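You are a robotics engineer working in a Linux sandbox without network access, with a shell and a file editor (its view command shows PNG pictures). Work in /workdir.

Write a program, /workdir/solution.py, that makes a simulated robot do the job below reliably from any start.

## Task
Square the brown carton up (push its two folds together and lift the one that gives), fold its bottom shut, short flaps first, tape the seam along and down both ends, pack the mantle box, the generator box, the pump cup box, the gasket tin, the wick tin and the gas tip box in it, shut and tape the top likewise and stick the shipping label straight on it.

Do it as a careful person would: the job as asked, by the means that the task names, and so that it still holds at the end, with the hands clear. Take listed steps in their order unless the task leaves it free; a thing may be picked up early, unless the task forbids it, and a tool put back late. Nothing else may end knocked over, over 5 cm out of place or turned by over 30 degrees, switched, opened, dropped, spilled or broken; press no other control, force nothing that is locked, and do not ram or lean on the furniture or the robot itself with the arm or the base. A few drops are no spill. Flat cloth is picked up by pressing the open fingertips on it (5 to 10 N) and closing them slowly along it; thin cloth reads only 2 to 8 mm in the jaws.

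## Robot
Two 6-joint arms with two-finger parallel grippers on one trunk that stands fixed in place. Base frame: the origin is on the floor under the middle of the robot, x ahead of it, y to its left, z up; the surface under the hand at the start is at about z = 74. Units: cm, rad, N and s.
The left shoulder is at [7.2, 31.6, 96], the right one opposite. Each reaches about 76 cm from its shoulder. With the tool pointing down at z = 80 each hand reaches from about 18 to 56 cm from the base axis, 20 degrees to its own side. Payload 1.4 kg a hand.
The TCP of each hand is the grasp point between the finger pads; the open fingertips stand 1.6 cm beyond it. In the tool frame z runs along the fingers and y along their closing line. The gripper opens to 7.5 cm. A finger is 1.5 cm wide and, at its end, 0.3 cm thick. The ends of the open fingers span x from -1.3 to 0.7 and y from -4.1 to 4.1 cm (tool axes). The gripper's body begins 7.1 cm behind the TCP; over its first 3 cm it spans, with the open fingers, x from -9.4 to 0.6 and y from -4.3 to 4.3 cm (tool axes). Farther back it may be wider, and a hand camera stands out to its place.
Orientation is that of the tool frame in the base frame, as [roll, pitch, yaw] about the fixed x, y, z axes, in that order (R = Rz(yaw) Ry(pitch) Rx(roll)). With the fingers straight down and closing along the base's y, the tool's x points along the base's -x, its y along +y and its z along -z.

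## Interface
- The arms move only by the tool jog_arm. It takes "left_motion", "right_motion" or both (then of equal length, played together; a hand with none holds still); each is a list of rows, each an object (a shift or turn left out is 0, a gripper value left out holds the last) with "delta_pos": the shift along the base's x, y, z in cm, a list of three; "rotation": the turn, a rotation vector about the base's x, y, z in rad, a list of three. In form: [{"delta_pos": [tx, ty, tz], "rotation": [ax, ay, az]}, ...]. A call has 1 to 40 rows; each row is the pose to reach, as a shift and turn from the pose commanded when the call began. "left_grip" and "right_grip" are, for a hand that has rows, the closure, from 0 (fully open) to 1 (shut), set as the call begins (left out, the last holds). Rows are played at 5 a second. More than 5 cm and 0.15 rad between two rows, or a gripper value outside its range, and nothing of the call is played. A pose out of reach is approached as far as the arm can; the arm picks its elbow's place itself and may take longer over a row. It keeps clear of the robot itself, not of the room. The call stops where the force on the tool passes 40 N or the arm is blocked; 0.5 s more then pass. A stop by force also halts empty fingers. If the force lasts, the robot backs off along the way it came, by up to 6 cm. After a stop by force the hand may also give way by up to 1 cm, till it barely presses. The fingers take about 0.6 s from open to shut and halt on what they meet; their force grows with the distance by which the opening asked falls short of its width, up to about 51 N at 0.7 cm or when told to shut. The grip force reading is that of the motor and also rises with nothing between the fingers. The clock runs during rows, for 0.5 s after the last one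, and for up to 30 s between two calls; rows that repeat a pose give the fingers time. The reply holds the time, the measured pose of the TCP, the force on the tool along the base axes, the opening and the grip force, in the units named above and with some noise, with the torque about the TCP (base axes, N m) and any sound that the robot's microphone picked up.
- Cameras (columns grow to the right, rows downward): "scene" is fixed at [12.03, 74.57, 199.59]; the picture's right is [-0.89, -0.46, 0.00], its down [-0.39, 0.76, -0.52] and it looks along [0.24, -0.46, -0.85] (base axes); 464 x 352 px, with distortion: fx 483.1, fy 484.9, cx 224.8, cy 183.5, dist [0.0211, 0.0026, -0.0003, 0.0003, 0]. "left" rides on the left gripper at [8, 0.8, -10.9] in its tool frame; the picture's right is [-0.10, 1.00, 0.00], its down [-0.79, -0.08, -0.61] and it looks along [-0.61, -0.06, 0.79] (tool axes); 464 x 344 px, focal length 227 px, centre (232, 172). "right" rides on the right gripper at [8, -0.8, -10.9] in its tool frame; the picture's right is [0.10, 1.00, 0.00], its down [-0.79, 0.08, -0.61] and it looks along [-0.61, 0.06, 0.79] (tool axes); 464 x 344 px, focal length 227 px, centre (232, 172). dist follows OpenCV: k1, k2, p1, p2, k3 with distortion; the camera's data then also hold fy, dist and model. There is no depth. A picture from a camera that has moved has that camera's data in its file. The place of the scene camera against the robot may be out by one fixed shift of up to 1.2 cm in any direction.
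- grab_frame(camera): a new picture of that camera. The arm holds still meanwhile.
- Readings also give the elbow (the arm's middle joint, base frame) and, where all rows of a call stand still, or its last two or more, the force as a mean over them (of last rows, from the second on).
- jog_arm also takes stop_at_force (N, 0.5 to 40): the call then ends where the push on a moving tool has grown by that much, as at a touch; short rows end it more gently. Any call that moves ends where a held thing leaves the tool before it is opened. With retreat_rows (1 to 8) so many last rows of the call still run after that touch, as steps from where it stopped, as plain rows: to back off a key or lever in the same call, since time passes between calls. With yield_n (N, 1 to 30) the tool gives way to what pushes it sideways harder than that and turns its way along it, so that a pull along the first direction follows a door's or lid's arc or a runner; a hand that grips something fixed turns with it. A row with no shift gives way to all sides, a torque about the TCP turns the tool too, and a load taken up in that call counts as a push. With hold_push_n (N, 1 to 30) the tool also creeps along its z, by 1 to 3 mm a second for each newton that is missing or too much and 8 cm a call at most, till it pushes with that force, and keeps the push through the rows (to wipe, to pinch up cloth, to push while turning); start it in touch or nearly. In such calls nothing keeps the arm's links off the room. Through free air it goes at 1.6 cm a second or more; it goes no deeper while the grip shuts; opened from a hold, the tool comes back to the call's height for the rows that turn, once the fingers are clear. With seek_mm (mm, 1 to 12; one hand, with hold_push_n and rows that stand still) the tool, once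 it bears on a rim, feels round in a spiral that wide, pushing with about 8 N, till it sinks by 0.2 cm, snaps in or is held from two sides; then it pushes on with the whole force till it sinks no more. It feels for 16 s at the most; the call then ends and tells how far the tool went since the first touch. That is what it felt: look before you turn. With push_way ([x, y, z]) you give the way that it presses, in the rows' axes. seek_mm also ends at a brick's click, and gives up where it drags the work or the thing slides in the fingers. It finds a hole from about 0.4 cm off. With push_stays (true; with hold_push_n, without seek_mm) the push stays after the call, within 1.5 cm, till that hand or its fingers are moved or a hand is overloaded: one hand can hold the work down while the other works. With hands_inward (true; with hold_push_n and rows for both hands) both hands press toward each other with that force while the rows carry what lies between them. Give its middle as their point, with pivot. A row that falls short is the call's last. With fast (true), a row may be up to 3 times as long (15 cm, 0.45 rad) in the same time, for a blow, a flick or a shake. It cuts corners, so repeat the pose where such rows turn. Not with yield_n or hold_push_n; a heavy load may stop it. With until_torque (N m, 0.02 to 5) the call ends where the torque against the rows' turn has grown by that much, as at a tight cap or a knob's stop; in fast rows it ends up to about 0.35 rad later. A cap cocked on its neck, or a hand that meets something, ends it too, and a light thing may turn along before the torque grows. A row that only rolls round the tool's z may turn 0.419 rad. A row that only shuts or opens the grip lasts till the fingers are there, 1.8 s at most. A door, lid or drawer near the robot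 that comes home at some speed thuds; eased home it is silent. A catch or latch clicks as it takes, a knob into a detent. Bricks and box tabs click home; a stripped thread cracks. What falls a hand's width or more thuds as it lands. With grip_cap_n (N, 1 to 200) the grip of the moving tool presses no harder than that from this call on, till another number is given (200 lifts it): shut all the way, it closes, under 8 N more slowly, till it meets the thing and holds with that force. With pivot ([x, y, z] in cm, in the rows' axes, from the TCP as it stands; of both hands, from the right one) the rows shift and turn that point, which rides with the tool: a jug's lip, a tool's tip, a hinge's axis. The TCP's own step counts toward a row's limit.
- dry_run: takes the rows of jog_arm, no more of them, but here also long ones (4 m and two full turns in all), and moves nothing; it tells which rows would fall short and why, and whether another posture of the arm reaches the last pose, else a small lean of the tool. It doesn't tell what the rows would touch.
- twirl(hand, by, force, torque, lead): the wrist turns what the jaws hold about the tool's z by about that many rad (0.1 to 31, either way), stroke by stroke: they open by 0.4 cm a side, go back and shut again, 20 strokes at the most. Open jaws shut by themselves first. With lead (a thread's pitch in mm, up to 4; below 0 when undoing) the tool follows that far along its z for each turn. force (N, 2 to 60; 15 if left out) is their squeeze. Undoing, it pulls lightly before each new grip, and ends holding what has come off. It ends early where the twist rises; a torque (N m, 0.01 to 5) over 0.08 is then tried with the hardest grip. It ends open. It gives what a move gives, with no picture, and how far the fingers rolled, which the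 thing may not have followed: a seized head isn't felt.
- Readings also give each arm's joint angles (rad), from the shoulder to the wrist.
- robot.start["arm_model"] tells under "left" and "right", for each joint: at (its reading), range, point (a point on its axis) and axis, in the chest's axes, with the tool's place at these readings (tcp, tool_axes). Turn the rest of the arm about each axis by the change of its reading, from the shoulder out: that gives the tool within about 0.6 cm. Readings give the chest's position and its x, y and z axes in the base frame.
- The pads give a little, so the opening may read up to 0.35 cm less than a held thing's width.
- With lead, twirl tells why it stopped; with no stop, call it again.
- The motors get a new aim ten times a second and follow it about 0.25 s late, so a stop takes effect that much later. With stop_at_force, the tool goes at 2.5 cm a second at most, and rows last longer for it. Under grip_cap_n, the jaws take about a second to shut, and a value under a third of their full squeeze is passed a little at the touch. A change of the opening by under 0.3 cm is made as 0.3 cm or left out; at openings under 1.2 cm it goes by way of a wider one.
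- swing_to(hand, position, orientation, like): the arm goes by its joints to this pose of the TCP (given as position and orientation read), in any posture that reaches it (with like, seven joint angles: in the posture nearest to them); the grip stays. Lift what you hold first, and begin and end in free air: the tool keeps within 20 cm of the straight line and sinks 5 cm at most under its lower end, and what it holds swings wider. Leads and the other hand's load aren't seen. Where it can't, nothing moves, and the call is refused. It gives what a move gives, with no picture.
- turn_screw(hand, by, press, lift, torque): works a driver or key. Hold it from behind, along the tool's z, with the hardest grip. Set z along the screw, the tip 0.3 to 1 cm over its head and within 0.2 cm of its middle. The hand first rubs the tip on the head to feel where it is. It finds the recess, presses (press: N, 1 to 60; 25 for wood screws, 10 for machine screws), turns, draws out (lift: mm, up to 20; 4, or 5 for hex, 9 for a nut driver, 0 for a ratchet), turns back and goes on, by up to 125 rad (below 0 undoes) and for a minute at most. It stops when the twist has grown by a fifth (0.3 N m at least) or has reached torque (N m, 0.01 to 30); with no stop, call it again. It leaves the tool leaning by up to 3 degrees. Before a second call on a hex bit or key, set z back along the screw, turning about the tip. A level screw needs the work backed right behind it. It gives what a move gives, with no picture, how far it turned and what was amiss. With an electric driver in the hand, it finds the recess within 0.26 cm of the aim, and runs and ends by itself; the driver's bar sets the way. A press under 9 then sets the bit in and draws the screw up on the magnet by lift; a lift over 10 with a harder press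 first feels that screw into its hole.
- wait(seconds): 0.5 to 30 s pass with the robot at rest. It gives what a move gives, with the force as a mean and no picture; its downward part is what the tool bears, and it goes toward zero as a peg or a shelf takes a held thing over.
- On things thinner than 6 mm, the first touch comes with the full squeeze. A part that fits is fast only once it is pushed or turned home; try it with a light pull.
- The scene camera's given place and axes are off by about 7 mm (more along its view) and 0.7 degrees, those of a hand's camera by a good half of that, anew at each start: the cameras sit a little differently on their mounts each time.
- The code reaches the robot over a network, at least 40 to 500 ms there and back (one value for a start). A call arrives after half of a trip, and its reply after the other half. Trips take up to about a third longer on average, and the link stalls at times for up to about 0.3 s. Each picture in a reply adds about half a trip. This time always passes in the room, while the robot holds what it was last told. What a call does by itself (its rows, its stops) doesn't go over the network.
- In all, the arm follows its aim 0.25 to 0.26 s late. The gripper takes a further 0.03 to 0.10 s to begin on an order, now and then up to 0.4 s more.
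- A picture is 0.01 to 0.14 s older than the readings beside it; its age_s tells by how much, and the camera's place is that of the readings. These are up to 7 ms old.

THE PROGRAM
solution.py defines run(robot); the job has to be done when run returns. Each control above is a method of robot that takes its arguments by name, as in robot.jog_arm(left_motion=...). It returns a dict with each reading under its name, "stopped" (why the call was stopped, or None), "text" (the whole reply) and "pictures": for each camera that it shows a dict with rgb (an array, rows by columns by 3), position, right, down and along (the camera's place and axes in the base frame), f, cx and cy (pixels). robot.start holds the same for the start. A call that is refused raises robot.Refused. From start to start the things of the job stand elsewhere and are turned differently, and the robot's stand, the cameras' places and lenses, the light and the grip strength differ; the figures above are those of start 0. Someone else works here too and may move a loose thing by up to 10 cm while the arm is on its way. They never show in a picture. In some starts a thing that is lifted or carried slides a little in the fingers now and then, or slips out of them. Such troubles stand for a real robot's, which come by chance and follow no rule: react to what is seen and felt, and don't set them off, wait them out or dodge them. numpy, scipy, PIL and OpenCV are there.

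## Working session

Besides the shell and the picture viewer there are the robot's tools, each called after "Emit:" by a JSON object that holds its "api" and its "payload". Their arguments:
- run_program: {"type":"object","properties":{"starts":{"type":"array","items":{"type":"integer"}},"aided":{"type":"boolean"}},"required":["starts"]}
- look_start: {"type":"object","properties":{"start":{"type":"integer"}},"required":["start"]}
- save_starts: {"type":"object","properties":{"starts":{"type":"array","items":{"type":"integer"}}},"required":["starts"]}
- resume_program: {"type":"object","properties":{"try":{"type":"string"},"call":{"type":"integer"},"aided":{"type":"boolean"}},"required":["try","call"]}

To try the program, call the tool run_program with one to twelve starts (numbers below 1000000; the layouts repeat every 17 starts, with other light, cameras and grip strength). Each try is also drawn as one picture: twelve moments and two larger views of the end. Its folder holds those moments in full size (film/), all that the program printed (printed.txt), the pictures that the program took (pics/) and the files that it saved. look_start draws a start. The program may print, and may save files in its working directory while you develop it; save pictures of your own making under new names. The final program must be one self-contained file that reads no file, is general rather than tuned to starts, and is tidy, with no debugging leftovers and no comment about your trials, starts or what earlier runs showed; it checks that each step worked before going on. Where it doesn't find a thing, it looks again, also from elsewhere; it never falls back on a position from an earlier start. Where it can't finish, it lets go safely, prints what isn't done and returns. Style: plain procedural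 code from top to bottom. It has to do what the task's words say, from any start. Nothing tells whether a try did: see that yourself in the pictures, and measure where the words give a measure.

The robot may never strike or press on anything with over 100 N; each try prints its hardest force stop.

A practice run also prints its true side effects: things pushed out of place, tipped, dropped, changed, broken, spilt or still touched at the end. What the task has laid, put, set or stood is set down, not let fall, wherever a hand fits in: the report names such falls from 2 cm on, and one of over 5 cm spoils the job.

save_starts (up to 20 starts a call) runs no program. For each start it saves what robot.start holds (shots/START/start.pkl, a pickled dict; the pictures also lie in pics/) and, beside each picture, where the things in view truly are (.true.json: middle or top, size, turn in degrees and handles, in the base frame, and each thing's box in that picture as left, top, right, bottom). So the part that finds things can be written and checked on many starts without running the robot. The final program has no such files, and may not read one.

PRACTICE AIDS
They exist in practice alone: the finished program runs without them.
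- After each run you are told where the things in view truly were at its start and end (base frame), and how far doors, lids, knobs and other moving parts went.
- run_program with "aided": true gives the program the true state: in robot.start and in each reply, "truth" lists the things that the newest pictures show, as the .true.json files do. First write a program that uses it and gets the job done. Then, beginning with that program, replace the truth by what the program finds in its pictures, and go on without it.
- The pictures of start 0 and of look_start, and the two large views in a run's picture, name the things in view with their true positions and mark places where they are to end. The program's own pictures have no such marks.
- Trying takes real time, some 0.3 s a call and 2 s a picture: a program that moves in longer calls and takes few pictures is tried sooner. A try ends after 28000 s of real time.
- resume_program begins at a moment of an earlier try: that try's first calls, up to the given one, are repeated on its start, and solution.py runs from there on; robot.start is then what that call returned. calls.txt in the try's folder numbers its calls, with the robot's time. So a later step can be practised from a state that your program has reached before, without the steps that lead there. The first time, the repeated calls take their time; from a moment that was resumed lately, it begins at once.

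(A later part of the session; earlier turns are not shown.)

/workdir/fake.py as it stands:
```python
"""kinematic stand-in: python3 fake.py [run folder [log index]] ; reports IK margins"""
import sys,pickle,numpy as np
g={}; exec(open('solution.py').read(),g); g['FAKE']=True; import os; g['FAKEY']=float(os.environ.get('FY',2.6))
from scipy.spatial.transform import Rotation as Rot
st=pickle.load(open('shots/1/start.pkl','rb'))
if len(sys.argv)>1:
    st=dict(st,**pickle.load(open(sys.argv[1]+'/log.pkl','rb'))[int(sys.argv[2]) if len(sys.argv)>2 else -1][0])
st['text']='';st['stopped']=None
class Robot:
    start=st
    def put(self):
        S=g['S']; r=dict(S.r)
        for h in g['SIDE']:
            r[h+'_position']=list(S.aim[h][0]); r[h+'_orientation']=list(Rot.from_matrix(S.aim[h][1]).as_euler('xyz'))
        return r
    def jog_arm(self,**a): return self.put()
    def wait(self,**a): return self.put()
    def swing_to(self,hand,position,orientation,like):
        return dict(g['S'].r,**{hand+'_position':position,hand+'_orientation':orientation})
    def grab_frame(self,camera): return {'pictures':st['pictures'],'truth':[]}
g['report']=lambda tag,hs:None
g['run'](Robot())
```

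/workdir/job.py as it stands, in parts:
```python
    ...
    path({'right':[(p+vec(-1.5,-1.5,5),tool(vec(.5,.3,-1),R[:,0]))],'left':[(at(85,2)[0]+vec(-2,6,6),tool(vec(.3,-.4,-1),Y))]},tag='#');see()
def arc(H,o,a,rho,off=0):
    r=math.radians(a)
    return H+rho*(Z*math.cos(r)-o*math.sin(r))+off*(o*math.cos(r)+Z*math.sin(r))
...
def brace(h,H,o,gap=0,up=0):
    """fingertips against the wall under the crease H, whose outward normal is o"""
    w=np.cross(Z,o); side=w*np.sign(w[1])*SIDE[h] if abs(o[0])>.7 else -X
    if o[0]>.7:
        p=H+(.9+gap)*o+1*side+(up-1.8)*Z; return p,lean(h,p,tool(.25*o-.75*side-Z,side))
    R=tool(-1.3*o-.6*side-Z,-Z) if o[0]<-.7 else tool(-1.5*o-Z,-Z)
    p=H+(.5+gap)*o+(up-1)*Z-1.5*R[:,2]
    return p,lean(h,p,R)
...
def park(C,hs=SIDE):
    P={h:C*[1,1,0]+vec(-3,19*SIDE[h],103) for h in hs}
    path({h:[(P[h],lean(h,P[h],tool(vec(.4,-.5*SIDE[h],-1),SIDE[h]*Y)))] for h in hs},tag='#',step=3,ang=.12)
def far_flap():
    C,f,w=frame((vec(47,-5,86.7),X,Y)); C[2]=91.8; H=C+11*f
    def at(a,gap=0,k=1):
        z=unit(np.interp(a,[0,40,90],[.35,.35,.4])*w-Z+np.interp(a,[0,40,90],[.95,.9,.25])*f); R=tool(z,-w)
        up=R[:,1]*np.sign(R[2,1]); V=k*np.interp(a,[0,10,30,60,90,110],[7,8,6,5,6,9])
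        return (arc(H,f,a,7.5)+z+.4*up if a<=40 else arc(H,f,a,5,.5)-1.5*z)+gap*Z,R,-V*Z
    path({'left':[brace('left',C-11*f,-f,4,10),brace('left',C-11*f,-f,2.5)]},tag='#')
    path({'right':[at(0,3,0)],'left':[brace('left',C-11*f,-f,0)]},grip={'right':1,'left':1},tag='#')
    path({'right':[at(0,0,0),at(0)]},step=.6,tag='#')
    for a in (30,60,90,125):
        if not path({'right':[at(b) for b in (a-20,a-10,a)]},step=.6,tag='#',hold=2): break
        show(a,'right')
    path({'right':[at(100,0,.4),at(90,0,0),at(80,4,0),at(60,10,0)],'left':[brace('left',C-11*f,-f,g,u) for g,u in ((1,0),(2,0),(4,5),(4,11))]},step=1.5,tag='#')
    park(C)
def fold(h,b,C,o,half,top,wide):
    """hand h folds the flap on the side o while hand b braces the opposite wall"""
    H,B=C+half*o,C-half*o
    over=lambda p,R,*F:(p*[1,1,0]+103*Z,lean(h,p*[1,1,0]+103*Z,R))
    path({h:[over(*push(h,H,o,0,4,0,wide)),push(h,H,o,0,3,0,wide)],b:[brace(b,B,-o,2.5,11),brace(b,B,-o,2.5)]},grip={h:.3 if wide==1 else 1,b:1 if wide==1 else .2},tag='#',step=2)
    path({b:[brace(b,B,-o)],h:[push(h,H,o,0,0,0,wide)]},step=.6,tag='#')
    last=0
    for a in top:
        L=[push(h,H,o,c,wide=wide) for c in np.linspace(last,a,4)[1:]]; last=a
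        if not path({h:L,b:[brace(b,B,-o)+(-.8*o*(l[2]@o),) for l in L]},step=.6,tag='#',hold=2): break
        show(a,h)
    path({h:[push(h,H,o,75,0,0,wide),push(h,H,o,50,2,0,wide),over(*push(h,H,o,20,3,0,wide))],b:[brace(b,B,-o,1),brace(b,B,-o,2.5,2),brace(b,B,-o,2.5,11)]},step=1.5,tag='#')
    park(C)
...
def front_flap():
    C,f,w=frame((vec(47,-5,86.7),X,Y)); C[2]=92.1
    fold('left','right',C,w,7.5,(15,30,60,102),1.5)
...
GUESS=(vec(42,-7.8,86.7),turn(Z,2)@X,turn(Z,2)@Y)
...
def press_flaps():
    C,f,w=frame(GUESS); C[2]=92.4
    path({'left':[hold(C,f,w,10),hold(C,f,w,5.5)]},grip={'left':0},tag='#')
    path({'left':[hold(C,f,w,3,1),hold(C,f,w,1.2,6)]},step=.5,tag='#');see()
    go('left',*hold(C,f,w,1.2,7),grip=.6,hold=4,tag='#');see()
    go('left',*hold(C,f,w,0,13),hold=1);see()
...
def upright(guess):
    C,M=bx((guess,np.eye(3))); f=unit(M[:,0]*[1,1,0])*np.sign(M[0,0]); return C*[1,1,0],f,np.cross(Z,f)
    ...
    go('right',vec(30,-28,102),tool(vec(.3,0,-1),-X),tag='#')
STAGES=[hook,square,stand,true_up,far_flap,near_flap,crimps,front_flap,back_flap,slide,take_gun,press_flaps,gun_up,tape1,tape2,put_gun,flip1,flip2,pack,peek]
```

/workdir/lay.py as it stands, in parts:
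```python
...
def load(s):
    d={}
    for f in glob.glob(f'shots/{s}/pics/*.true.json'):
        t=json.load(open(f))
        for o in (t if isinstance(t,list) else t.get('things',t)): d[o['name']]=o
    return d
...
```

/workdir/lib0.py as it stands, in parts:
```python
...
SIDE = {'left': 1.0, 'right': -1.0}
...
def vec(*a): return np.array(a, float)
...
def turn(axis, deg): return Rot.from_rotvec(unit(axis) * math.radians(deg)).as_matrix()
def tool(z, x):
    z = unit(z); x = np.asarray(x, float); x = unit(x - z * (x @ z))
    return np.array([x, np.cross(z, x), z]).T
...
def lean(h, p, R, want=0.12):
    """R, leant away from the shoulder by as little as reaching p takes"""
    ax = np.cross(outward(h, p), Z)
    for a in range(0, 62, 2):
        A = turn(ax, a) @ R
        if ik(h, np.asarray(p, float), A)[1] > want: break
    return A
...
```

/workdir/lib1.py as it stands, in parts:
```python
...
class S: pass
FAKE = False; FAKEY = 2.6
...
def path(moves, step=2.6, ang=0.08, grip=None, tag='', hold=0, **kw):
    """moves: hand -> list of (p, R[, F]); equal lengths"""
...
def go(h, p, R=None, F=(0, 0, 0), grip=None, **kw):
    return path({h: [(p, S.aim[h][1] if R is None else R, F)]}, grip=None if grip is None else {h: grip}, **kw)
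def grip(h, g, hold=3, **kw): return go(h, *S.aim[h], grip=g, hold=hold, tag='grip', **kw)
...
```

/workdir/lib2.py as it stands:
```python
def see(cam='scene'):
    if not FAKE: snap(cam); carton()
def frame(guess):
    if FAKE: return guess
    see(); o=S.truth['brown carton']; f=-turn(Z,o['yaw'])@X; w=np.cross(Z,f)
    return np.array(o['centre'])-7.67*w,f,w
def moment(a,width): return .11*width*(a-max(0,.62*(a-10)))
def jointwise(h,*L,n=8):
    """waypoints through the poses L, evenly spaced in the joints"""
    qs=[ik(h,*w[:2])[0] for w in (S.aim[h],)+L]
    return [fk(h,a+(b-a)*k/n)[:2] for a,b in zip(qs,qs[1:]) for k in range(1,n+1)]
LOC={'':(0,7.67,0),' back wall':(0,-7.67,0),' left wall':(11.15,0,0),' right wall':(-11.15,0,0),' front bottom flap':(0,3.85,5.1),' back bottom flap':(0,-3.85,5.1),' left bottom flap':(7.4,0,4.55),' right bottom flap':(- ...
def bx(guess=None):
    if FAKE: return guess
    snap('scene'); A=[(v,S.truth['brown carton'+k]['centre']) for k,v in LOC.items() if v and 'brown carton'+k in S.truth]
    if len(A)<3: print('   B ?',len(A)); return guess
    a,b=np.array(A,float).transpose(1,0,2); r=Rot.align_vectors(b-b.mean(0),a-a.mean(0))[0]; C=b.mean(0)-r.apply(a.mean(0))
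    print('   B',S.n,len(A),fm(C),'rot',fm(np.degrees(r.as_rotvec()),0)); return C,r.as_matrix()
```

View /workdir/v/m.png

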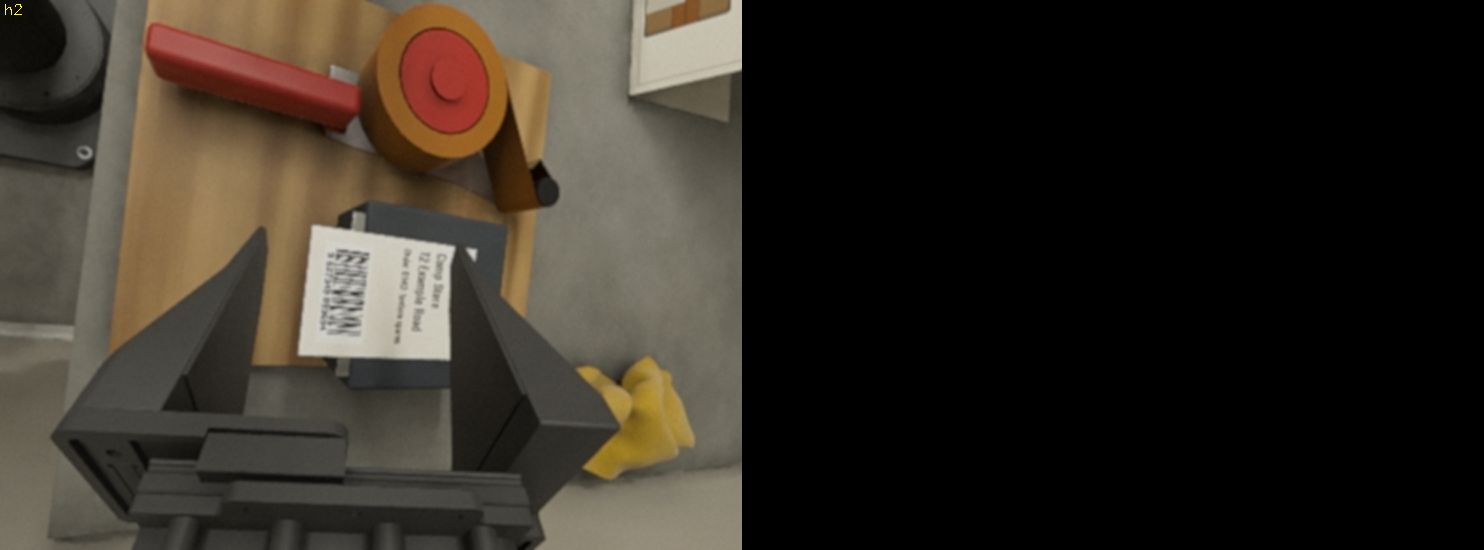

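View /workdir/runs/102_start1/film.png

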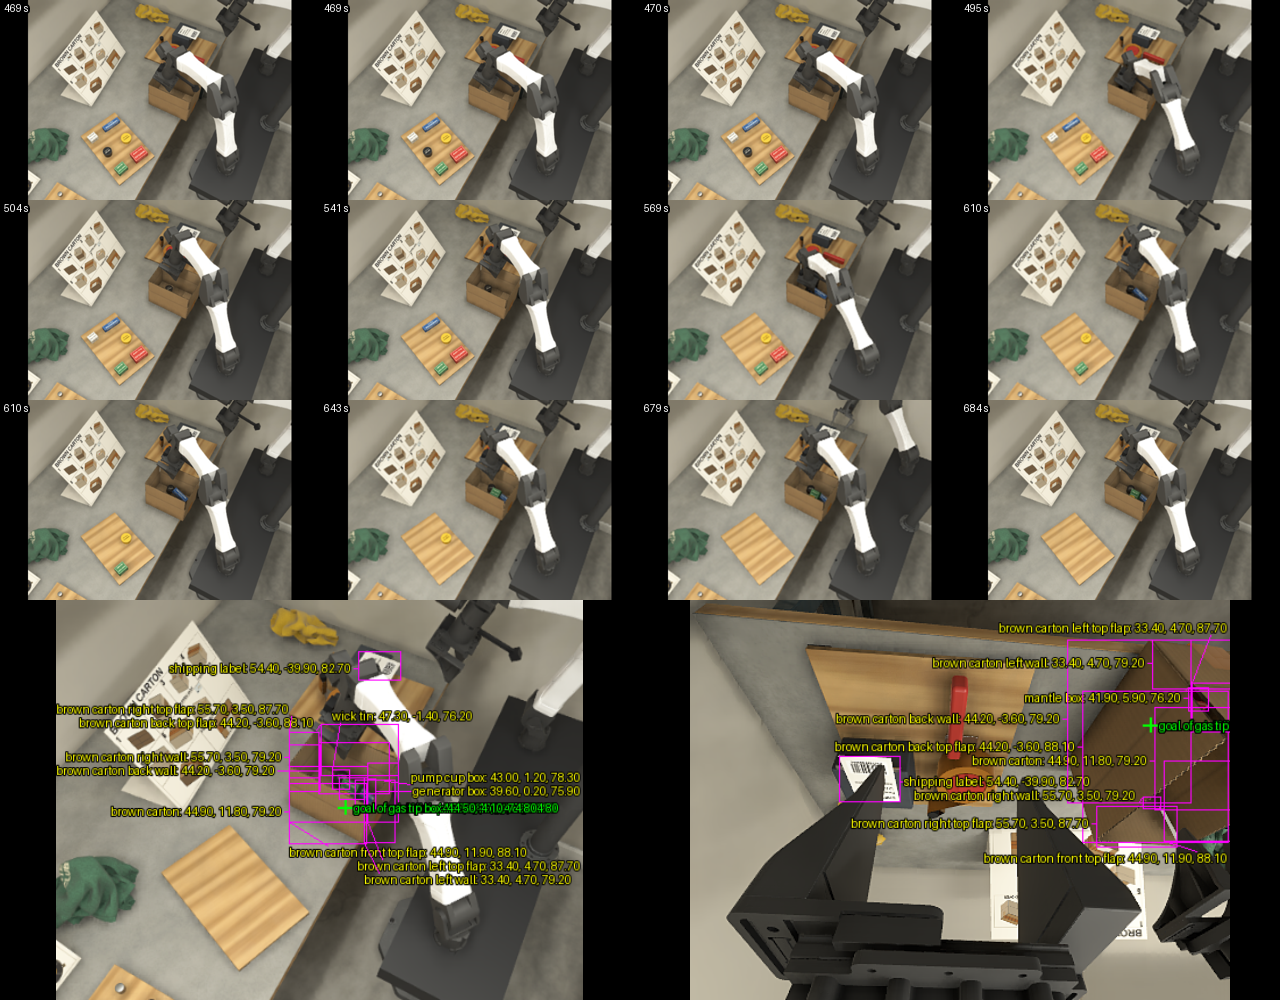

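```bash
cd /workdir; python3 - <<'E'
import pickle,numpy as np
L=pickle.load(open('runs/102_start1/log.pkl','rb'))
for r,c,a in L[-3:]: print(r['right_position'],r['right_orientation'],r['right_joint angles'],r['right_elbow'])
print(L[-2][0]['text'])
E
grep -l "leant" runs/*/printed.txt
```

```text
[30.37, -28.09, 102.15] [3.135, 0.291, 3.135] [0.075, -0.194, 0.0, 1.824, 1.218, 1.588, 0.079] [2.92, -30.22, 121.91]
[48.9, -38.67, 90.9] [2.794, -0.607, 1.836] [-0.499, 0.901, 0.0, 1.065, 1.339, 0.899, 0.859] [25.93, -40.91, 112.4]
[30.24, -27.89, 102.25] [3.131, 0.302, 3.14] [0.082, -0.208, 0.0, 1.833, 1.213, 1.585, 0.079] [2.6, -30.31, 121.8]
clock: 678.6
left_position: [44.19, 2.8, 96.82]
left_orientation: [-3.136, 0.231, 3.087]
left_contact_force: [1.8, -1.8, 0.2]
left_mean force: [2.68, -1.32, 0.2]
left_wrist_torque: [-0.08, 0.0, -0.03]
left_gripper_width: 6.17
left_gripper_force: 0.1
left_joint angles: [0.611, 0.846, 0.0, 0.653, 1.443, 1.688, 0.545]
left_elbow: [23.79, 17.49, 113.51]
right_position: [48.9, -38.67, 90.9]
right_orientation: [2.794, -0.607, 1.836]
right_contact_force: [-7.8, 7.7, 0.9]
right_mean force: [-7.89, 8.22, 1.1]
right_wrist_torque: [-0.02, 0.08, 0.06]
right_gripper_width: 7.5
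right_gripper_force: 0.1
right_joint angles: [-0.499, 0.901, 0.0, 1.065, 1.339, 0.899, 0.859]
right_elbow: [25.93, -40.91, 112.4]
right joints allow a turn about the tool's z of: [1.047, -2.967]
the right forearm leant on something, up to 8 N
chest position: [-0.0, 0.02, 95.99]
chest axes: [[1.0, 0.0, 0.0001], [0.0, 1.0, -0.0002], [-0.0001, 0.0002, 1.0]]
runs/075_start1/printed.txt
runs/077_start1/printed.txt
runs/099_start1/printed.txt
runs/102_start1/printed.txt
```

```bash
cd /workdir
python3 - <<'E'
s=open('job.py').read()
s=s.replace("C,f,w=frame((vec(47,-5,86.7),X,Y)); C[2]=91.8","C,f,w=rim(91.8)").replace("C,f,w=frame((vec(47,-5,86.7),X,Y)); C[2]=92.1","C,f,w=rim(92.1)").replace("C,f,w=frame(GUESS); C[2]=92.4","C,f,w=rim(92.4,GUESS)")
s=s.replace("def arc(H,o","""TOP=(vec(43.5,-6.5,79.2),turn(Z,8)@X,turn(Z,8)@Y)
def rim(z,guess=(vec(47,-5,86.7),X,Y)):
    dz=S.W.get('dz',0)
    if dz: guess=TOP
    C,f,w=(frame(guess) if not dz else guess if FAKE else upright(guess[0])); C=C.copy(); C[2]=z+dz
    return C,f,w
def arc(H,o""")
s=s.replace("else tool(-1.5*o-Z,-Z)","else tool(-(1 if 'dz' in S.W else 1.5)*o-Z,-Z)")
s=s.replace("vec(-3,19*SIDE[h],103)","vec(-3,19*SIDE[h],103+S.W.get('dz',0)*.6)").replace("p*[1,1,0]+103*Z,lean(h,p*[1,1,0]+103*Z,R)","p*[1,1,0]+(103+dz)*Z,lean(h,p*[1,1,0]+(103+dz)*Z,R)").replace("    H,B=C+half*o,C-half*o\n","    H,B=C+half*o,C-half*o; dz=S.W.get('dz',0)\n")
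s=s.replace("STAGES=[","""def carry():
    C,f,w=upright(vec(44.5,4,0)); S.W['dz']=-7.4
    at=lambda C,f,z:(C*[1,1,0]+7.67*np.cross(Z,f)+z*Z,turn(np.cross(Z,f),-18)@tool(-Z,-f))
    path({'left':[at(C-2*f,f,96)]},grip={'left':.4},tag='#',grip_cap_n=200); go('left',*at(C,f,90.3),step=1,tag='#',hold=2); grip('left',1,hold=5)
    go('left',*at(TOP[0],TOP[1],90.7),step=1,ang=.05,hold=2); upright(C); go('left',*at(TOP[0],TOP[1],90.3),tag='#'); grip('left',.6)
    p,R=at(TOP[0]-3*X,TOP[1],96); go('left',p,lean('left',p,R),tag='#'); park(TOP[0]); upright(C)
def again(f):
    def g(): f()
    g.__name__=f.__name__+'2'; return g
STAGES=[""").replace("pack,peek]","pack,peek,carry]+[again(f) for f in (far_flap,near_flap,crimps,front_flap,back_flap,take_gun,press_flaps,gun_up,tape1,tape2,put_gun)]")
open('job.py','w').write(s)
E
python3 mk.py runs/102_start1 peek back_flap2
```

```text
-- carry 291
-- far_flap2 299
CLOSE -0.5 pair 03 call 301 row 8/9 [31.2 -7.9 84.0] [51.9 -5.9 85.3]
CLOSE 0.3 pair 03 call 302 row 0/11 [31.2 -7.9 84.0] [51.5 -5.9 86.4]
CLOSE 1.5 pair 03 call 303 row 0/9 [31.2 -7.9 84.0] [48.6 -6.2 86.6]
CLOSE 1.2 pair 05 call 305 row 4/9 [31.2 -7.9 84.0] [46.3 -8.0 79.6]
CLOSE 1.4 pair 03 call 306 row 14/15 [26.9 -8.5 96.1] [49.7 -5.7 99.4]
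-- near_flap2 308
CLOSE 1.3 pair 34 call 310 row 5/8 [51.4 -4.8 81.5] [34.2 -7.5 92.2]
CLOSE 0.6 pair 34 call 311 row 2/5 [51.7 -4.7 81.6] [35.4 -7.4 91.4]
CLOSE 0.8 pair 34 call 312 row 0/8 [52.0 -4.7 81.7] [35.6 -7.5 90.8]
CLOSE 1.6 pair 34 call 313 row 0/8 [53.9 -4.3 82.5] [36.1 -7.8 87.4]
-- crimps2 316
-- front_flap2 335
CLOSE 1.0 pair 44 call 337 row 5/8 [40.2 -1.9 90.3] [43.9 -12.0 86.3]
CLOSE 0.3 pair 44 call 338 row 2/5 [40.3 -2.8 89.5] [44.0 -12.2 86.3]
CLOSE 0.5 pair 44 call 339 row 0/8 [40.3 -2.7 89.0] [44.1 -12.5 86.1]
-- back_flap2 343
CLOSE 0.2 pair 44 call 345 row 5/8 [42.9 -1.2 86.9] [41.0 -11.2 89.8]
CLOSE -0.1 pair 44 call 346 row 1/5 [42.9 -1.0 86.8] [40.8 -10.7 89.3]
CLOSE 0.2 pair 44 call 347 row 0/8 [42.9 -0.6 86.5] [40.7 -10.4 88.1]
CLOSE 1.9 pair 00 call 348 row 6/10 [42.4 2.2 84.5] [41.1 -10.5 83.3]
resume call 291
```

```bash
cd /workdir; python3 mk.py back_flap | head -40; sed -i 's/R=tool(-1.3\*o-.6\*side-Z,-Z)/R=tool(-1.3*o-(.95 if "dz" in S.W else .6)*side-Z,-Z)/; s/tool(-(1 if .dz. in S.W else 1.5)\*o-Z,-Z)/tool(-(1.2 if "dz" in S.W else 1.5)*o-Z,-Z)/' job.py;  python3 mk.py runs/102_start1 peek back_flap2
```

```text
-- hook 0
CLOSE 1.5 pair 04 call 3 row 8/9 [45.7 5.4 68.6] [39.7 -3.8 76.9]
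CLOSE 1.4 pair 04 call 4 row 0/4 [45.7 5.4 68.6] [39.9 -3.7 78.3]
CLOSE 1.7 pair 04 call 5 row 0/8 [45.7 5.4 68.6] [40.8 -3.5 79.2]
CLOSE 0.6 pair 04 call 6 row 2/3 [45.7 5.4 68.6] [42.8 -3.7 77.8]
CLOSE -0.0 pair 04 call 7 row 0/16 [46.4 4.9 69.4] [42.8 -3.7 77.8]
-- square 9
-- stand 19
-- true_up 21
CLOSE 0.9 pair 00 call 21 row 25/26 [42.3 -1.8 97.0] [48.5 -13.9 99.0]
CLOSE 0.1 pair 00 call 22 row 2/18 [40.5 -1.8 98.2] [48.5 -13.9 99.0]
CLOSE -0.2 pair 00 call 23 row 7/8 [39.5 -1.4 97.6] [48.5 -13.9 99.0]
CLOSE -0.2 pair 00 call 24 row 0/3 [39.5 -1.4 97.6] [48.5 -13.9 99.0]
CLOSE 1.3 pair 00 call 25 row 0/4 [39.0 0.4 99.7] [48.1 -14.1 100.3]
-- far_flap 26
CLOSE -0.2 pair 03 call 28 row 8/9 [34.7 -4.6 91.5] [56.2 -5.5 93.5]
CLOSE -0.3 pair 03 call 29 row 0/11 [34.7 -4.6 91.5] [55.6 -5.6 93.3]
CLOSE 0.9 pair 03 call 30 row 0/9 [34.7 -4.6 91.5] [52.5 -5.6 93.6]
CLOSE 1.3 pair 03 call 32 row 6/9 [34.7 -4.6 91.5] [50.5 -7.1 85.5]
CLOSE 1.7 pair 03 call 33 row 14/15 [30.3 -4.6 103.5] [53.0 -5.4 106.9]
-- near_flap 35
CLOSE 0.6 pair 34 call 37 row 5/8 [55.3 -4.8 88.8] [37.6 -5.2 98.8]
CLOSE -0.2 pair 34 call 38 row 2/5 [55.6 -4.7 88.9] [38.8 -5.3 97.9]
CLOSE 0.1 pair 34 call 39 row 0/8 [55.9 -4.7 89.0] [38.9 -5.4 97.2]
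CLOSE 0.1 pair 34 call 40 row 5/8 [58.6 -4.1 90.4] [39.4 -5.7 91.8]
CLOSE 1.4 pair 34 call 41 row 0/12 [59.4 -3.8 89.8] [39.3 -5.4 93.2]
-- crimps 43
-- front_flap 62
CLOSE 0.2 pair 44 call 64 row 5/8 [44.0 -0.6 96.5] [46.2 -11.3 93.5]
CLOSE -0.5 pair 44 call 65 row 2/5 [44.0 -1.5 95.8] [46.2 -11.5 93.4]
CLOSE -0.4 pair 44 call 66 row 0/8 [44.0 -1.5 95.4] [46.3 -11.7 93.2]
-- back_flap 70
CLOSE 0.2 pair 44 call 72 row 5/8 [46.4 1.1 93.2] [44.0 -9.5 96.2]
CLOSE -0.6 pair 44 call 73 row 2/5 [46.4 1.3 93.0] [43.7 -8.7 95.3]
CLOSE -0.3 pair 44 call 74 row 0/8 [46.5 1.6 92.9] [43.7 -8.7 94.9]
-- carry 291
-- far_flap2 299
CLOSE -0.9 pair 03 call 301 row 8/9 [31.2 -7.6 84.0] [51.9 -5.9 85.3]
CLOSE 0.0 pair 03 call 302 row 0/11 [31.2 -7.6 84.0] [51.5 -5.9 86.4]
CLOSE 1.3 pair 03 call 303 row 0/9 [31.2 -7.6 84.0] [48.6 -6.2 86.6]
CLOSE 1.2 pair 03 call 305 row 6/9 [31.2 -7.6 84.0] [47.1 -7.7 79.3]
CLOSE 0.5 pair 03 call 306 row 14/15 [26.9 -8.3 96.0] [49.7 -5.7 99.4]
-- near_flap2 308
CLOSE 1.3 pair 34 call 310 row 5/8 [51.4 -4.8 81.5] [34.2 -7.5 92.2]
CLOSE 0.6 pair 34 call 311 row 2/5 [51.7 -4.7 81.6] [35.4 -7.4 91.4]
CLOSE 0.8 pair 34 call 312 row 0/8 [52.0 -4.7 81.7] [35.6 -7.5 90.8]
CLOSE 1.6 pair 34 call 313 row 0/8 [53.9 -4.3 82.5] [36.1 -7.8 87.4]
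-- crimps2 316
-- front_flap2 335
CLOSE 0.9 pair 44 call 337 row 5/8 [40.2 -1.9 90.3] [43.9 -12.3 86.3]
CLOSE 0.2 pair 44 call 338 row 2/5 [40.3 -2.8 89.5] [44.0 -12.5 86.2]
CLOSE 0.4 pair 44 call 339 row 0/8 [40.3 -2.7 89.0] [44.1 -12.7 86.1]
-- back_flap2 343
CLOSE 0.2 pair 44 call 345 row 5/8 [42.8 -0.7 86.8] [41.0 -11.2 89.8]
CLOSE -0.2 pair 44 call 346 row 2/5 [42.7 -0.5 86.6] [40.7 -10.4 88.9]
CLOSE 0.1 pair 44 call 347 row 0/8 [42.7 -0.2 86.3] [40.7 -10.4 88.1]
resume call 291
```

```bash
cd /workdir; sed -i 's/(.95 if "dz" in S.W else .6)\*side/.5*side/' job.py;  python3 mk.py runs/102_start1 peek back_flap2 | head -4
```

```text
-- carry 291
-- far_flap2 299
CLOSE -0.3 pair 03 call 301 row 8/9 [31.1 -8.0 84.0] [51.9 -5.9 85.3]
CLOSE 0.4 pair 03 call 302 row 0/11 [31.1 -8.0 84.0] [51.5 -5.9 86.4]Exception ignored on flushing sys.stdout:
BrokenPipeError: [Errno 32] Broken pipe
```

Emit:
{"api": "resume_program", "payload": {"try": "runs/102_start1", "call": 291, "aided": true}}

```text
start 1: the program ran to its end; ended at 802 s after 88 calls; force stops 0; side effects: none; picture: runs/103_start1/film.png
truly, at the start (base frame, cm): brown carton middle [51.4, 10.1, 74.2], turned -88.0 degrees; mantle box middle [43.4, 39.2, 76.7], turned 67.0 degrees; brown carton inside top [46.9, 9.9, 81.8], turned -88.0 degrees; generator box middle [63.7, 32.1, 76.4], turned 68.0 degrees; pump cup box middle [47.1, 49.1, 76.6], turned 72.0 degrees; gasket tin middle [53.0, 35.1, 76.4], turned 67.0 degrees; wick tin middle [56.9, 45.4, 76.8], turned 72.0 degrees; gas tip box middle [67.6, 42.4, 76.5], turned 72.0 degrees; shipping label middle [54.4, -39.9, 82.7], turned -89.0 degrees; brown carton back bottom flap middle [43.0, -5.2, 75.1], turned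 to 0.0 degrees (shut 90.0, open 0.0); brown carton front bottom flap middle [42.5, 9.8, 74.2], turned to 0.0 degrees (shut 90.0, open 0.0); brown carton left bottom flap middle [42.8, 13.3, 74.8], turned to 0.0 degrees (shut 90.0, open 0.0); brown carton back wall middle [51.9, -4.9, 75.1], turned to 178.0 degrees (shut 90.0, open 0.0); brown carton left wall middle [51.3, 13.6, 74.8], turned to 2.0 degrees (shut 90.0, open 0.0); brown carton back top flap middle [60.7, -4.7, 75.1], turned to 0.0 degrees (shut 90.0, open 0.0); red tape gun middle [53.5, -24.4, 78.1], turned 1.0 degrees
truly, at the end (base frame, cm): brown carton middle [44.3, 1.7, 79.2], turned -17.0 degrees; mantle box middle [43.4, 39.2, 76.7], turned 67.0 degrees; brown carton inside top [42.1, -5.6, 74.8], turned -17.0 degrees; generator box middle [51.7, 27.5, 76.1], turned 69.0 degrees; pump cup box middle [47.1, 49.1, 76.6], turned 72.0 degrees; gasket tin middle [53.0, 35.1, 76.4], turned 67.0 degrees; wick tin middle [45.3, -10.3, 76.3], turned 44.0 degrees; gas tip box middle [46.6, -4.5, 76.0], turned 73.0 degrees; shipping label middle [54.4, -39.9, 82.7], turned -89.0 degrees; brown carton back top flap middle [40.9, -10.1, 86.6], turned to 53.9 degrees (shut 90.0, open 0.0); brown carton front top flap middle [43.4, -1.2, 86.5], turned to 54.1 degrees (shut 90.0, open 0.0); brown carton left top flap middle [31.5, -2.5, 87.7], turned to 1.3 degrees (shut 90.0, open 0.0); brown carton back wall middle [40.0, -13.0, 79.2], turned to 90.5 degrees (shut 90.0, open 0.0); brown carton right top flap middle [52.7, -8.8, 87.7], turned to 1.4 degrees (shut 90.0, open 0.0); brown carton left wall middle [31.4, -2.5, 79.2], turned to 89.5 degrees (shut 90.0, open 0.0); red tape gun middle [53.7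, -25.0, 78.1], turned 0.0 degrees
truly, parts that move: brown carton back bottom flap turns from 90 (shut) to 0 (open) degrees: 0 at the start, 0 to 90.1 on the way, 90 at the end; brown carton front bottom flap turns from 90 (shut) to 0 (open) degrees: 0 at the start, 0 to 90.3 on the way, 90 at the end; brown carton left bottom flap turns from 90 (shut) to 0 (open) degrees: 0 at the start, 0 to 91.4 on the way, 90.6 at the end; brown carton back wall turns from 90 (shut) to 0 (open) degrees: 178 at the start, 90.5 to 178 on the way, 90.5 at the end; brown carton left wall turns from 90 (shut) to 0 (open) degrees: 2 at the start, 2 to 89.5 on the way, 89.5 at the end; brown carton back top flap turns from 90 (shut) to 0 (open) degrees: 0 at the start, -0.2 to 103.1 on the way, 53.9 at the end; brown carton front top flap turns from 90 (shut) to 0 (open) degrees: -1.1 at the start, -1.2 to 103.1 on the way, 54.1 at the end; brown carton left top flap turns from 90 (shut) to 0 (open) degrees: 1.3 at the start, 1.2 to 2.5 on the way, 1.3 at the end
 was blocked (hand on something outside); the commanded pose is now the m left hand out of reach, approached as far as the arm can: row 1 (row 1: the arm would meet the other arm; short by 0.8 cm and 0.017 rad) | right hand out of reach, approached as far as the arm can: row 1 (row 1: the arm would meet the other arm; short by 0.9 cm and 0.017 rad)
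-- crimps2 323
   B 324 3 [44.4 7.4 79.2] rot [35 -177 -0]
4.4 [3 -1 -6] [-0.7 0.5 1.4]   T 330 lw=90 lbf=91 btf=12 bbf=90 | carton [42.0 14.8 79.2] y21 t90
4.4 [5 -1 -13] [-0.7 0.5 3.8]   T 332 lw=90 lbf=91 btf=12 bbf=90 | carton [42.0 14.8 79.2] y21 t90
2.0 [3 -1 -11] [0.2 1.1 3.8]   T 334 lw=90 btf=12 lbf=91 bbf=90 | carton [42.6 14.8 79.2] y20 t90
   T 337 btf=12 lw=90 lbf=91 | carton [42.4 15.4 79.2] y22 t90
   B 338 4 [45.4 8.3 79.2] rot [-36 176 0]
343 # r p[56.8 8.8 87.5] e[1.4 0.4 3.9] a[2 -4 0] F[-2 -2 0] w4.40 stopped in row 4 (right hand): the held thing left the tool; the commanded pose is now the measured one 
4.4 [0 0 0] [0.0 0.0 0.0]   T 344 btf=12 rbf=90 bbf=90 | carton [41.8 15.2 79.2] y21 t90
4.4 [3 1 -8] [1.7 1.1 5.1]   T 346 btf=12 rbf=90 bbf=90 | carton [41.9 15.1 79.2] y21 t90
2.0 [4 2 -7] [1.4 0.7 5.5]   T 348 btf=12 rbf=90 bbf=90 | carton [42.0 15.1 79.3] y21 t90
350 # r p[55.7 8.5 87.6] e[0.7 0.2 -8.0] a[-3 4 -0] F[0 0 0] w4.63 stopped in row 3 (right hand): the held thing left the tool; the commanded pose is now the measured one 
   T 351 btf=12 rbf=90 bbf=90 | carton [41.4 14.7 79.2] y19 t90
-- front_flap2 352
   B 353 3 [41.4 -4.4 79.2] rot [29 178 0]
15 [-2 -7 -3] [-1.4 -0.5 -1.1]   T 357 ftf=25 btf=9 bbf=90 lw=90 | carton [43.9 2.8 79.2] y-19 t90
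30 [-1 -7 -4] [-1.7 -0.2 -1.6]   T 359 ftf=38 btf=9 bbf=90 lw=90 | carton [43.6 3.0 79.3] y-18 t90
60 [0 -4 -6] [-1.1 0.8 -1.3]   T 361 ftf=56 btf=9 bbf=90 lw=90 | carton [43.9 2.9 79.2] y-19 t90
102 [0 -0 -4] [-0.9 1.2 -1.1]   T 363 ftf=103 btf=9 fbf=90 lw=90 bbf=90 | carton [43.9 2.9 79.2] y-19 t90
-- back_flap2 365
   B 366 3 [42.0 -5.2 79.2] rot [29 178 0]
15 [2 5 -2] [-0.7 0.9 -0.5]   T 370 btf=26 ftf=54 fbf=90 | carton [43.9 1.6 79.2] y-17 t90
30 [2 5 -3] [-0.8 0.6 -0.8]   T 372 btf=37 ftf=54 fbf=90 lw=90 | carton [43.9 1.6 79.2] y-17 t90
60 [2 3 -5] [-1.0 -0.1 -1.0]   T 374 btf=64 ftf=54 fbf=90 bbf=90 | carton [43.9 1.7 79.2] y-17 t90
102 [-3 -3 -0] [-0.4 0.3 -0.6]   T 376 btf=103 ftf=54 bbf=90 lw=90 fbf=90 | carton [43.9 1.7 79.2] y-17 t90
   T 379 btf=54 ftf=54 lw=90 | carton [44.3 1.7 79.2] y-17 t90 | gun [53.7 -25.0 78.1] y0 t0
```

```bash
cd /workdir; head -c 2500 runs/103_start1/printed.txt; sed -n '245,262p' runs/103_start1/calls.txt | cut -c1-200; echo; sed -n '245,256p' runs/102_start1/calls.txt | cut -c1-200
```

```text
-- carry 291
   B ? 2
295 grip l p[55.1 48.4 95.2] e[10.6 36.8 4.9] a[27 -3 -87] F[1 2 2] w0.00  
296  l p[53.1 37.5 94.8] e[10.7 36.4 4.1] a[26 2 -87] F[5 1 2] w0.00  
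   B ? 2
299 grip l p[52.9 37.5 94.1] e[10.5 36.4 3.8] a[26 2 -87] F[5 0 0] w3.00  
301 # l p[50.5 40.4 101.6] e[10.0 27.9 3.0] a[23 -5 -7] F[-0 -1 -1] w3.00
301 # r p[32.9 -27.3 101.5] e[-7.6 -1.8 3.0] a[9 17 -65] F[-1 -2 -0] w7.50  left hand out of reach, approached as far as the arm can: row 4 (row 4: joint 6 at its end (1 is at the shoulder); short by 0.3 cm and 0.052 rad)
   B ? 2
-- far_flap2 302
   B ? 2
304 # l p[27.8 -5.8 87.5] e[-0.6 0.3 3.2] a[1 0 0] F[-1 -0 2] w3.00  left hand out of reach, approached as far as the arm can: row 24 (row 24: the arm would meet the robot's body; short by 0.4 cm and 0.0 rad)
305 # r p[34.4 -25.7 100.7] e[-21.0 -19.5 6.3] a[28 29 -55] F[1 1 2] w0.00
305 # l p[27.7 -5.7 87.3] e[-3.1 0.4 3.0] a[2 0 0] F[-1 2 1] w0.00  left hand out of reach, approached as far as the arm can: row 1 (row 1: the arm would meet the robot's body; short by 1.1 cm and 0.017 rad)
30 [-4 0 -3] [0.6 -0.5 -0.2]   T 309 btf=3 lw=90 lbf=91 | carton [43.0 11.1 79.2] y1 t90
60 [-1 1 -5] [0.6 -0.5 0.0]   T 311 btf=4 lw=90 bbf=90 | carton [42.6 11.3 79.2] y1 t90
90 [0 -0 -5] [-0.5 -0.1 -0.2]   T 313 btf=9 lw=90 bbf=90 | carton [42.6 11.3 79.2] y1 t90
125 [2 -2 -9] [-0.7 0.8 -0.4]   T 315 btf=30 bbf=90 rbf=90 | carton [42.6 11.3 79.2] y1 t90
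316 # r p[49.1 -6.3 83.1] e[-0.5 0.6 -15.5] a[6 21 2] F[1 -0 6] w0.00
316 # l p[27.8 -5.7 87.2] e[0.9 0.3 -8.1] a[2 0 1] F[-0 1 1] w0.00  left hand out of reach, approached as far as the arm can: row 1 (row 1: the arm would meet the robot's body; short by 1.5 cm and 0.017 rad)
-- near_flap2 317
   B 318 4 [45.5 7.6 79.2] rot [18 179 0]
320 # l p[61.2 5.1 87.7] e[3.9 -1.1 5.1] a[-3 -11 -0] F[-3 2 8] w0.00
320 # r p[29.5 8.5 89.2] e[-3.5 -1.6 -2.1] a[3 5 2] F[-1 0 1] w5.25  right hand out of reach, approached as far as the arm can: row 4 (row 4: the arm would meet the other arm; short by 0.7 cm and 0.0 rad)
321 # r p[29.5 8.5 89.2] e[-5.0 -1.3 -2.1] a[3 5 2] F[-1 -1 1] w5.25
321 # l p[61.2 5.1 87.7] e[3.9 -1.1 5.1] a[-3 -11 -0] F[2 -0 8] w0.00  left hand out of reach, approached as far as the arm can: row 1 (row 1: the arm would meet the other arm; short by 1.3 cm and 0.035 rad) | right hand out of reach, approached as far as the arm can: row 1 (row 1: the arm would meet the other arm; short by 0.7 cm and 0.017 rad)
322 # r p[29.5 8.5 89.2] e[-2.8 -1.245 534.8 s jog_arm
246 540.0 s jog_arm
247 540.2 s grab_frame
248 540.5 s grab_frame
249 546.9 s jog_arm
250 549.2 s jog_arm
251 554.8 s jog_arm
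252 558.4 s jog_arm
253 560.4 s jog_arm
254 563.7 s jog_arm
255 565.4 s jog_arm
256 567.4 s jog_arm
257 571.9 s jog_arm
258 572.1 s grab_frame
259 572.5 s grab_frame
260 574.3 s jog_arm
261 576.6 s jog_arm
262 583.8 s jog_arm

245 534.8 s jog_arm
246 540.0 s jog_arm
247 540.2 s grab_frame
248 540.5 s grab_frame
249 546.9 s jog_arm
250 549.2 s jog_arm
251 554.8 s jog_arm
252 563.5 s jog_arm
253 565.5 s jog_arm
254 569.3 s jog_arm
255 571.0 s jog_arm
256 572.7 s jog_arm
```

```bash
cd /workdir; sed -i 's/flip2,pack,peek,carry\]/flip2,carry]/' job.py;  python3 mk.py runs/098_start1 flip2 back_flap2 | tail -1
```

```text
resume call 225
```

Emit:
{"api": "resume_program", "payload": {"try": "runs/098_start1", "call": 225, "aided": true}}

```text
start 1: the program ran to its end; ended at 635 s after 95 calls; force stops 0; side effects: none; picture: runs/104_start1/film.png
truly, at the start (base frame, cm): brown carton middle [51.4, 10.1, 74.2], turned -88.0 degrees; mantle box middle [43.4, 39.2, 76.7], turned 67.0 degrees; brown carton inside top [46.9, 9.9, 81.8], turned -88.0 degrees; generator box middle [63.7, 32.1, 76.4], turned 68.0 degrees; pump cup box middle [47.1, 49.1, 76.6], turned 72.0 degrees; gasket tin middle [53.0, 35.1, 76.4], turned 67.0 degrees; wick tin middle [56.9, 45.4, 76.8], turned 72.0 degrees; gas tip box middle [67.6, 42.4, 76.5], turned 72.0 degrees; shipping label middle [54.4, -39.9, 82.7], turned -89.0 degrees; brown carton back bottom flap middle [43.0, -5.2, 75.1], turned to 0.0 degrees (shut 90.0, open 0.0); brown carton front bottom flap middle [42.5, 9.8, 74.2], turned to 0.0 degrees (shut 90.0, open 0.0); brown carton left bottom flap middle [42.8, 13.3, 74.8], turned to 0.0 degrees (shut 90.0, open 0.0); brown carton back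 wall middle [51.9, -4.9, 75.1], turned to 178.0 degrees (shut 90.0, open 0.0); brown carton left wall middle [51.3, 13.6, 74.8], turned to 2.0 degrees (shut 90.0, open 0.0); brown carton back top flap middle [60.7, -4.7, 75.1], turned to 0.0 degrees (shut 90.0, open 0.0); red tape gun middle [53.5, -24.4, 78.1], turned 1.0 degrees
truly, at the end (base frame, cm): brown carton middle [56.7, 1.3, 79.2], turned -11.0 degrees; mantle box middle [43.4, 39.2, 76.7], turned 67.0 degrees; brown carton inside top [55.3, -6.2, 74.8], turned -11.0 degrees; generator box middle [63.7, 32.1, 76.4], turned 68.0 degrees; pump cup box middle [47.1, 49.1, 76.6], turned 72.0 degrees; gasket tin middle [53.0, 35.1, 76.4], turned 67.0 degrees; wick tin middle [56.9, 45.4, 76.8], turned 72.0 degrees; gas tip box middle [67.6, 42.4, 76.5], turned 72.0 degrees; shipping label middle [54.4, -39.9, 82.7], turned -89.0 degrees; brown carton left top flap middle [44.4, -4.1, 87.7], turned to 1.1 degrees (shut 90.0, open 0.0); brown carton back top flap middle [54.0, -13.7, 88.1], turned to 1.3 degrees (shut 90.0, open 0.0); brown carton front top flap middle [56.7, 1.3, 88.1], turned to 1.4 degrees (shut 90.0, open 0.0); red tape gun middle [53.7, -25.0, 78.1], turned 0.0 degrees; brown carton left wall middle [44.4, -4.1, 79.2], turned to 89.5 degrees (shut 90.0, open 0.0); brown carton back wall middle [54.0, -13.8, 79.3], turned to 90.5 degrees (shut 90.0, open 0.0); packing tool board middle [54.8, -31.4, 74.6], turned -89.0 degrees
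truly, parts that move: brown carton back bottom flap turns from 90 (shut) to 0 (open) degrees: 0 at the start, 0 to 90 on the way, 89.9 at the end; brown carton front bottom flap turns from 90 (shut) to 0 (open) degrees: 0 at the start, 0 to 90.3 on the way, 90.1 at the end; brown carton left bottom flap turns from 90 (shut) to 0 (open) degrees: 0 at the start, 0 to 91.3 on the way, 89.8 at the end; brown carton back wall turns from 90 (shut) to 0 (open) degrees: 178 at the start, 90.5 to 178 on the way, 90.5 at the end; brown carton left wall turns from 90 (shut) to 0 (open) degrees: 2 at the start, 2 to 89.5 on the way, 89.5 at the end; brown carton back top flap turns from 90 (shut) to 0 (open) degrees: 0 at the start, -1.3 to 2.8 on the way, 1.3 at the end; brown carton front top flap turns from 90 (shut) to 0 (open) degrees: -1.1 at the start, -2.5 to 3.1 on the way, 1.4 at the end; brown carton left top flap turns from 90 (shut) to 0 (open) degrees: 1.3 at the start, 0.7 to 14.4 on the way, 1.1 at the end
0
250 # l p[27.6 -8.6 87.4] e[1.0 0.1 -7.8] a[0 -0 0] F[-0 2 0] w0.00  left hand out of reach, approached as far as the arm can: row 1 (row 1: the arm would meet the robot's body; short by 1.7 cm and 0.017 rad)
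-- near_flap2 251
   B 252 3 [46.2 -7.6 79.2] rot [2 -180 -0]
15 [6 0 -7] [0.7 0.4 -0.4]   T 256 ltf=12 rtf=26 lw=90 rbf=90 | carton [46.7 -0.6 79.8] y0 t90
30 [7 1 -8] [0.1 0.1 -0.9]   T 258 rtf=45 ltf=14 lw=90 rbf=90 | carton [47.8 -0.7 79.2] y1 t90
60 [3 -0 -5] [-1.7 -0.6 -2.3]   T 260 rtf=48 ltf=6 lw=90 rbf=90 | carton [49.0 -0.8 79.2] y2 t90
90 [2 0 -8] [-2.0 -0.2 -1.2]   T 262 rtf=48 ltf=12 lw=90 lbf=90 rbf=90 | carton [49.7 -0.4 79.2] y3 t90
-- crimps2 264
   B 265 3 [48.9 -7.7 79.2] rot [9 -180 -0]
4.4 [2 -2 -5] [0.4 0.8 1.1]   T 271 ltf=11 lw=90 lbf=90 bbf=90 | carton [48.1 -0.1 79.2] y5 t90
4.4 [4 -3 -14] [0.8 0.9 3.5]   T 273 ltf=14 lw=90 lbf=90 bbf=90 | carton [48.1 -0.1 79.2] y5 t90
2.0 [3 -2 -12] [0.8 1.0 3.7]   T 275 lw=90 lbf=90 bbf=90 | carton [49.2 -0.1 79.2] y4 t90
   T 278 lw=90 lbf=90 rtf=26 | carton [49.9 -0.1 79.2] y4 t90
   B 279 4 [50.4 -7.8 79.2] rot [-7 180 0]
4.4 [-0 -1 -2] [0.3 0.3 0.6]   T 285 rtf=32 rbf=90 bbf=90 | carton [50.3 -0.2 79.4] y5 t90
4.4 [-1 -1 -4] [1.5 0.4 2.6]   T 287 rtf=43 rbf=90 bbf=90 fbf=90 | carton [51.2 -0.1 80.9] y5 t90
2.0 [-1 -1 -5] [1.9 0.4 3.1]   T 289 rtf=43 rbf=90 bbf=90 | carton [51.0 -0.1 80.6] y5 t90
   T 292 rtf=26 rbf=90 | carton [50.2 -0.2 79.2] y5 t90
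-- front_flap2 293
   B 294 3 [50.9 -7.8 79.2] rot [8 -180 -0]
15 [-0 -8 -3] [-0.7 0.7 -2.0]   T 298 ftf=3 bbf=90 rtf=26 | carton [50.2 0.7 81.9] y4 t100 | gun [53.7 -25.0 78.1] y0 t0
30 [-0 -10 -3] [-0.3 2.0 -2.7]   T 300 ftf=3 btf=3 bbf=90 fbf=90 rtf=26 | carton [50.3 0.5 81.9] y4 t100 | gun [53.7 -25.0 78.1] y0 t0
60 [2 -6 -6] [-1.0 3.2 -2.9]   T 302 ftf=3 btf=3 bbf=90 fbf=90 | carton [50.9 -1.2 81.0] y3 t97 | gun [53.7 -25.0 78.1] y0 t0
102 [9 -5 -13] [-1.1 4.7 1.8]   T 304 btf=3 ftf=3 bbf=90 fbf=90 | carton [52.1 -2.0 82.2] y1 t102 | gun [53.7 -25.0 78.1] y0 t0
-- back_flap2 306
   B ? 2
15 [1 8 -5] [-2.1 0.5 -2.4]   T 311 btf=3 lw=90 lbf=90 fbf=90 | carton [53.1 0.8 79.2] y-8 t88
30 [1 6 -2] [-3.0 0.3 -3.4]   T 313 lw=90 lbf=90 fbf=90 | carton [53.6 0.9 79.3] y-10 t90
60 [2 4 -4] [-2.9 -1.4 -3.2]   T 315 lw=90 lbf=90 fbf=90 | carton [54.1 1.2 79.3] y-12 t90
102 [5 3 -12] [-1.7 -1.6 0.0]   T 317 ltf=6 lw=90 lbf=90 fbf=90 | carton [55.8 1.9 79.3] y-13 t90
   T 320 lw=90 | carton [56.7 1.3 79.2] y-11 t90 | gun [53.7 -25.0 78.1] y0 t0
```

```bash
cd /workdir; head -c 2200 runs/104_start1/printed.txt
```

```text
-- carry 225
   B 226 4 [42.8 3.2 79.2] rot [1 -180 -0]
229 grip l p[42.7 10.8 90.0] e[0.0 -0.1 -0.2] a[0 0 0] F[-2 0 2] w0.27  
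230  l p[42.5 1.1 90.4] e[0.1 0.0 -0.3] a[1 -0 0] F[-5 5 -1] w0.27  
   B 231 4 [43.1 -7.2 79.4] rot [10 -179 -0]
233 grip l p[42.5 1.1 90.0] e[0.0 -0.0 -0.3] a[1 0 1] F[-2 2 0] w2.95  
   B 236 3 [43.2 -7.2 79.2] rot [11 -180 -0]
-- far_flap2 236
   B 237 3 [43.2 -7.2 79.2] rot [11 -180 -0]
238 # l p[27.6 -8.7 87.7] e[-0.5 -0.1 3.4] a[-0 -0 0] F[-1 -1 2] w2.95  left hand out of reach, approached as far as the arm can: row 20 (row 20: the arm would meet the robot's body; short by 1.1 cm and 0.0 rad)
239 # r p[42.1 -23.4 98.2] e[-12.9 -17.9 3.7] a[7 20 -1] F[-1 -1 1] w0.00
239 # l p[27.6 -8.7 87.5] e[-3.0 -0.4 3.2] a[-0 -0 0] F[-1 1 2] w0.00  left hand out of reach, approached as far as the arm can: row 1 (row 1: the arm would meet the robot's body; short by 1.3 cm and 0.017 rad)
30 [-1 0 2] [-2.9 -1.4 -5.0]   T 243 lw=90 | carton [43.1 0.6 79.2] y11 t90
60 [1 0 -2] [-2.2 -1.0 -3.5]   T 245 lw=90 | carton [43.1 0.6 79.2] y11 t90
90 [-0 0 0] [-2.1 -1.1 -3.1]   T 247 bbf=90 rbf=90 fbf=90 | carton [43.1 0.6 79.2] y11 t90
125 [2 2 -6] [-2.8 -1.6 -2.3]   T 249 bbf=90 rbf=90 fbf=90 | carton [43.4 0.6 79.2] y11 t90
250 # r p[46.8 -8.5 81.2] e[-2.5 -1.6 -17.4] a[-3 26 -0] F[-1 -0 2] w0.00
250 # l p[27.6 -8.6 87.4] e[1.0 0.1 -7.8] a[0 -0 0] F[-0 2 0] w0.00  left hand out of reach, approached as far as the arm can: row 1 (row 1: the arm would meet the robot's body; short by 1.7 cm and 0.017 rad)
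-- near_flap2 251
   B 252 3 [46.2 -7.6 79.2] rot [2 -180 -0]
15 [6 0 -7] [0.7 0.4 -0.4]   T 256 ltf=12 rtf=26 lw=90 rbf=90 | carton [46.7 -0.6 79.8] y0 t90
30 [7 1 -8] [0.1 0.1 -0.9]   T 258 rtf=45 ltf=14 lw=90 rbf=90 | carton [47.8 -0.7 79.2] y1 t90
60 [3 -0 -5] [-1.7 -0.6 -2.3]   T 260 rtf=48 ltf=6 lw=90 rbf=90 | carton [49.0 -0.8 79.2] y2 t90
90 [2 0 -8] [-2.0 -0.2 -1.2]   T 262 rtf=48 ltf=12 lw=90 lbf=90 rbf=90 | carton [49.7 -0.4 79.2] y3 t90
-- crimps2 264
   B 265 3 [48.9 -7.7 79.2] rot [9 -180 -0]
4.4 [2 -2 -5] [0.4 0.8 1.1]   T 271 ltf=11 lw=90 lbf=90 bbf=90 | carton [48.1 -0.1 79.2] y5 t90
4.4 [4 -3 -14] [0.8 0.9 3.5]   T 273 ltf=14 lw=90 lbf=9
```

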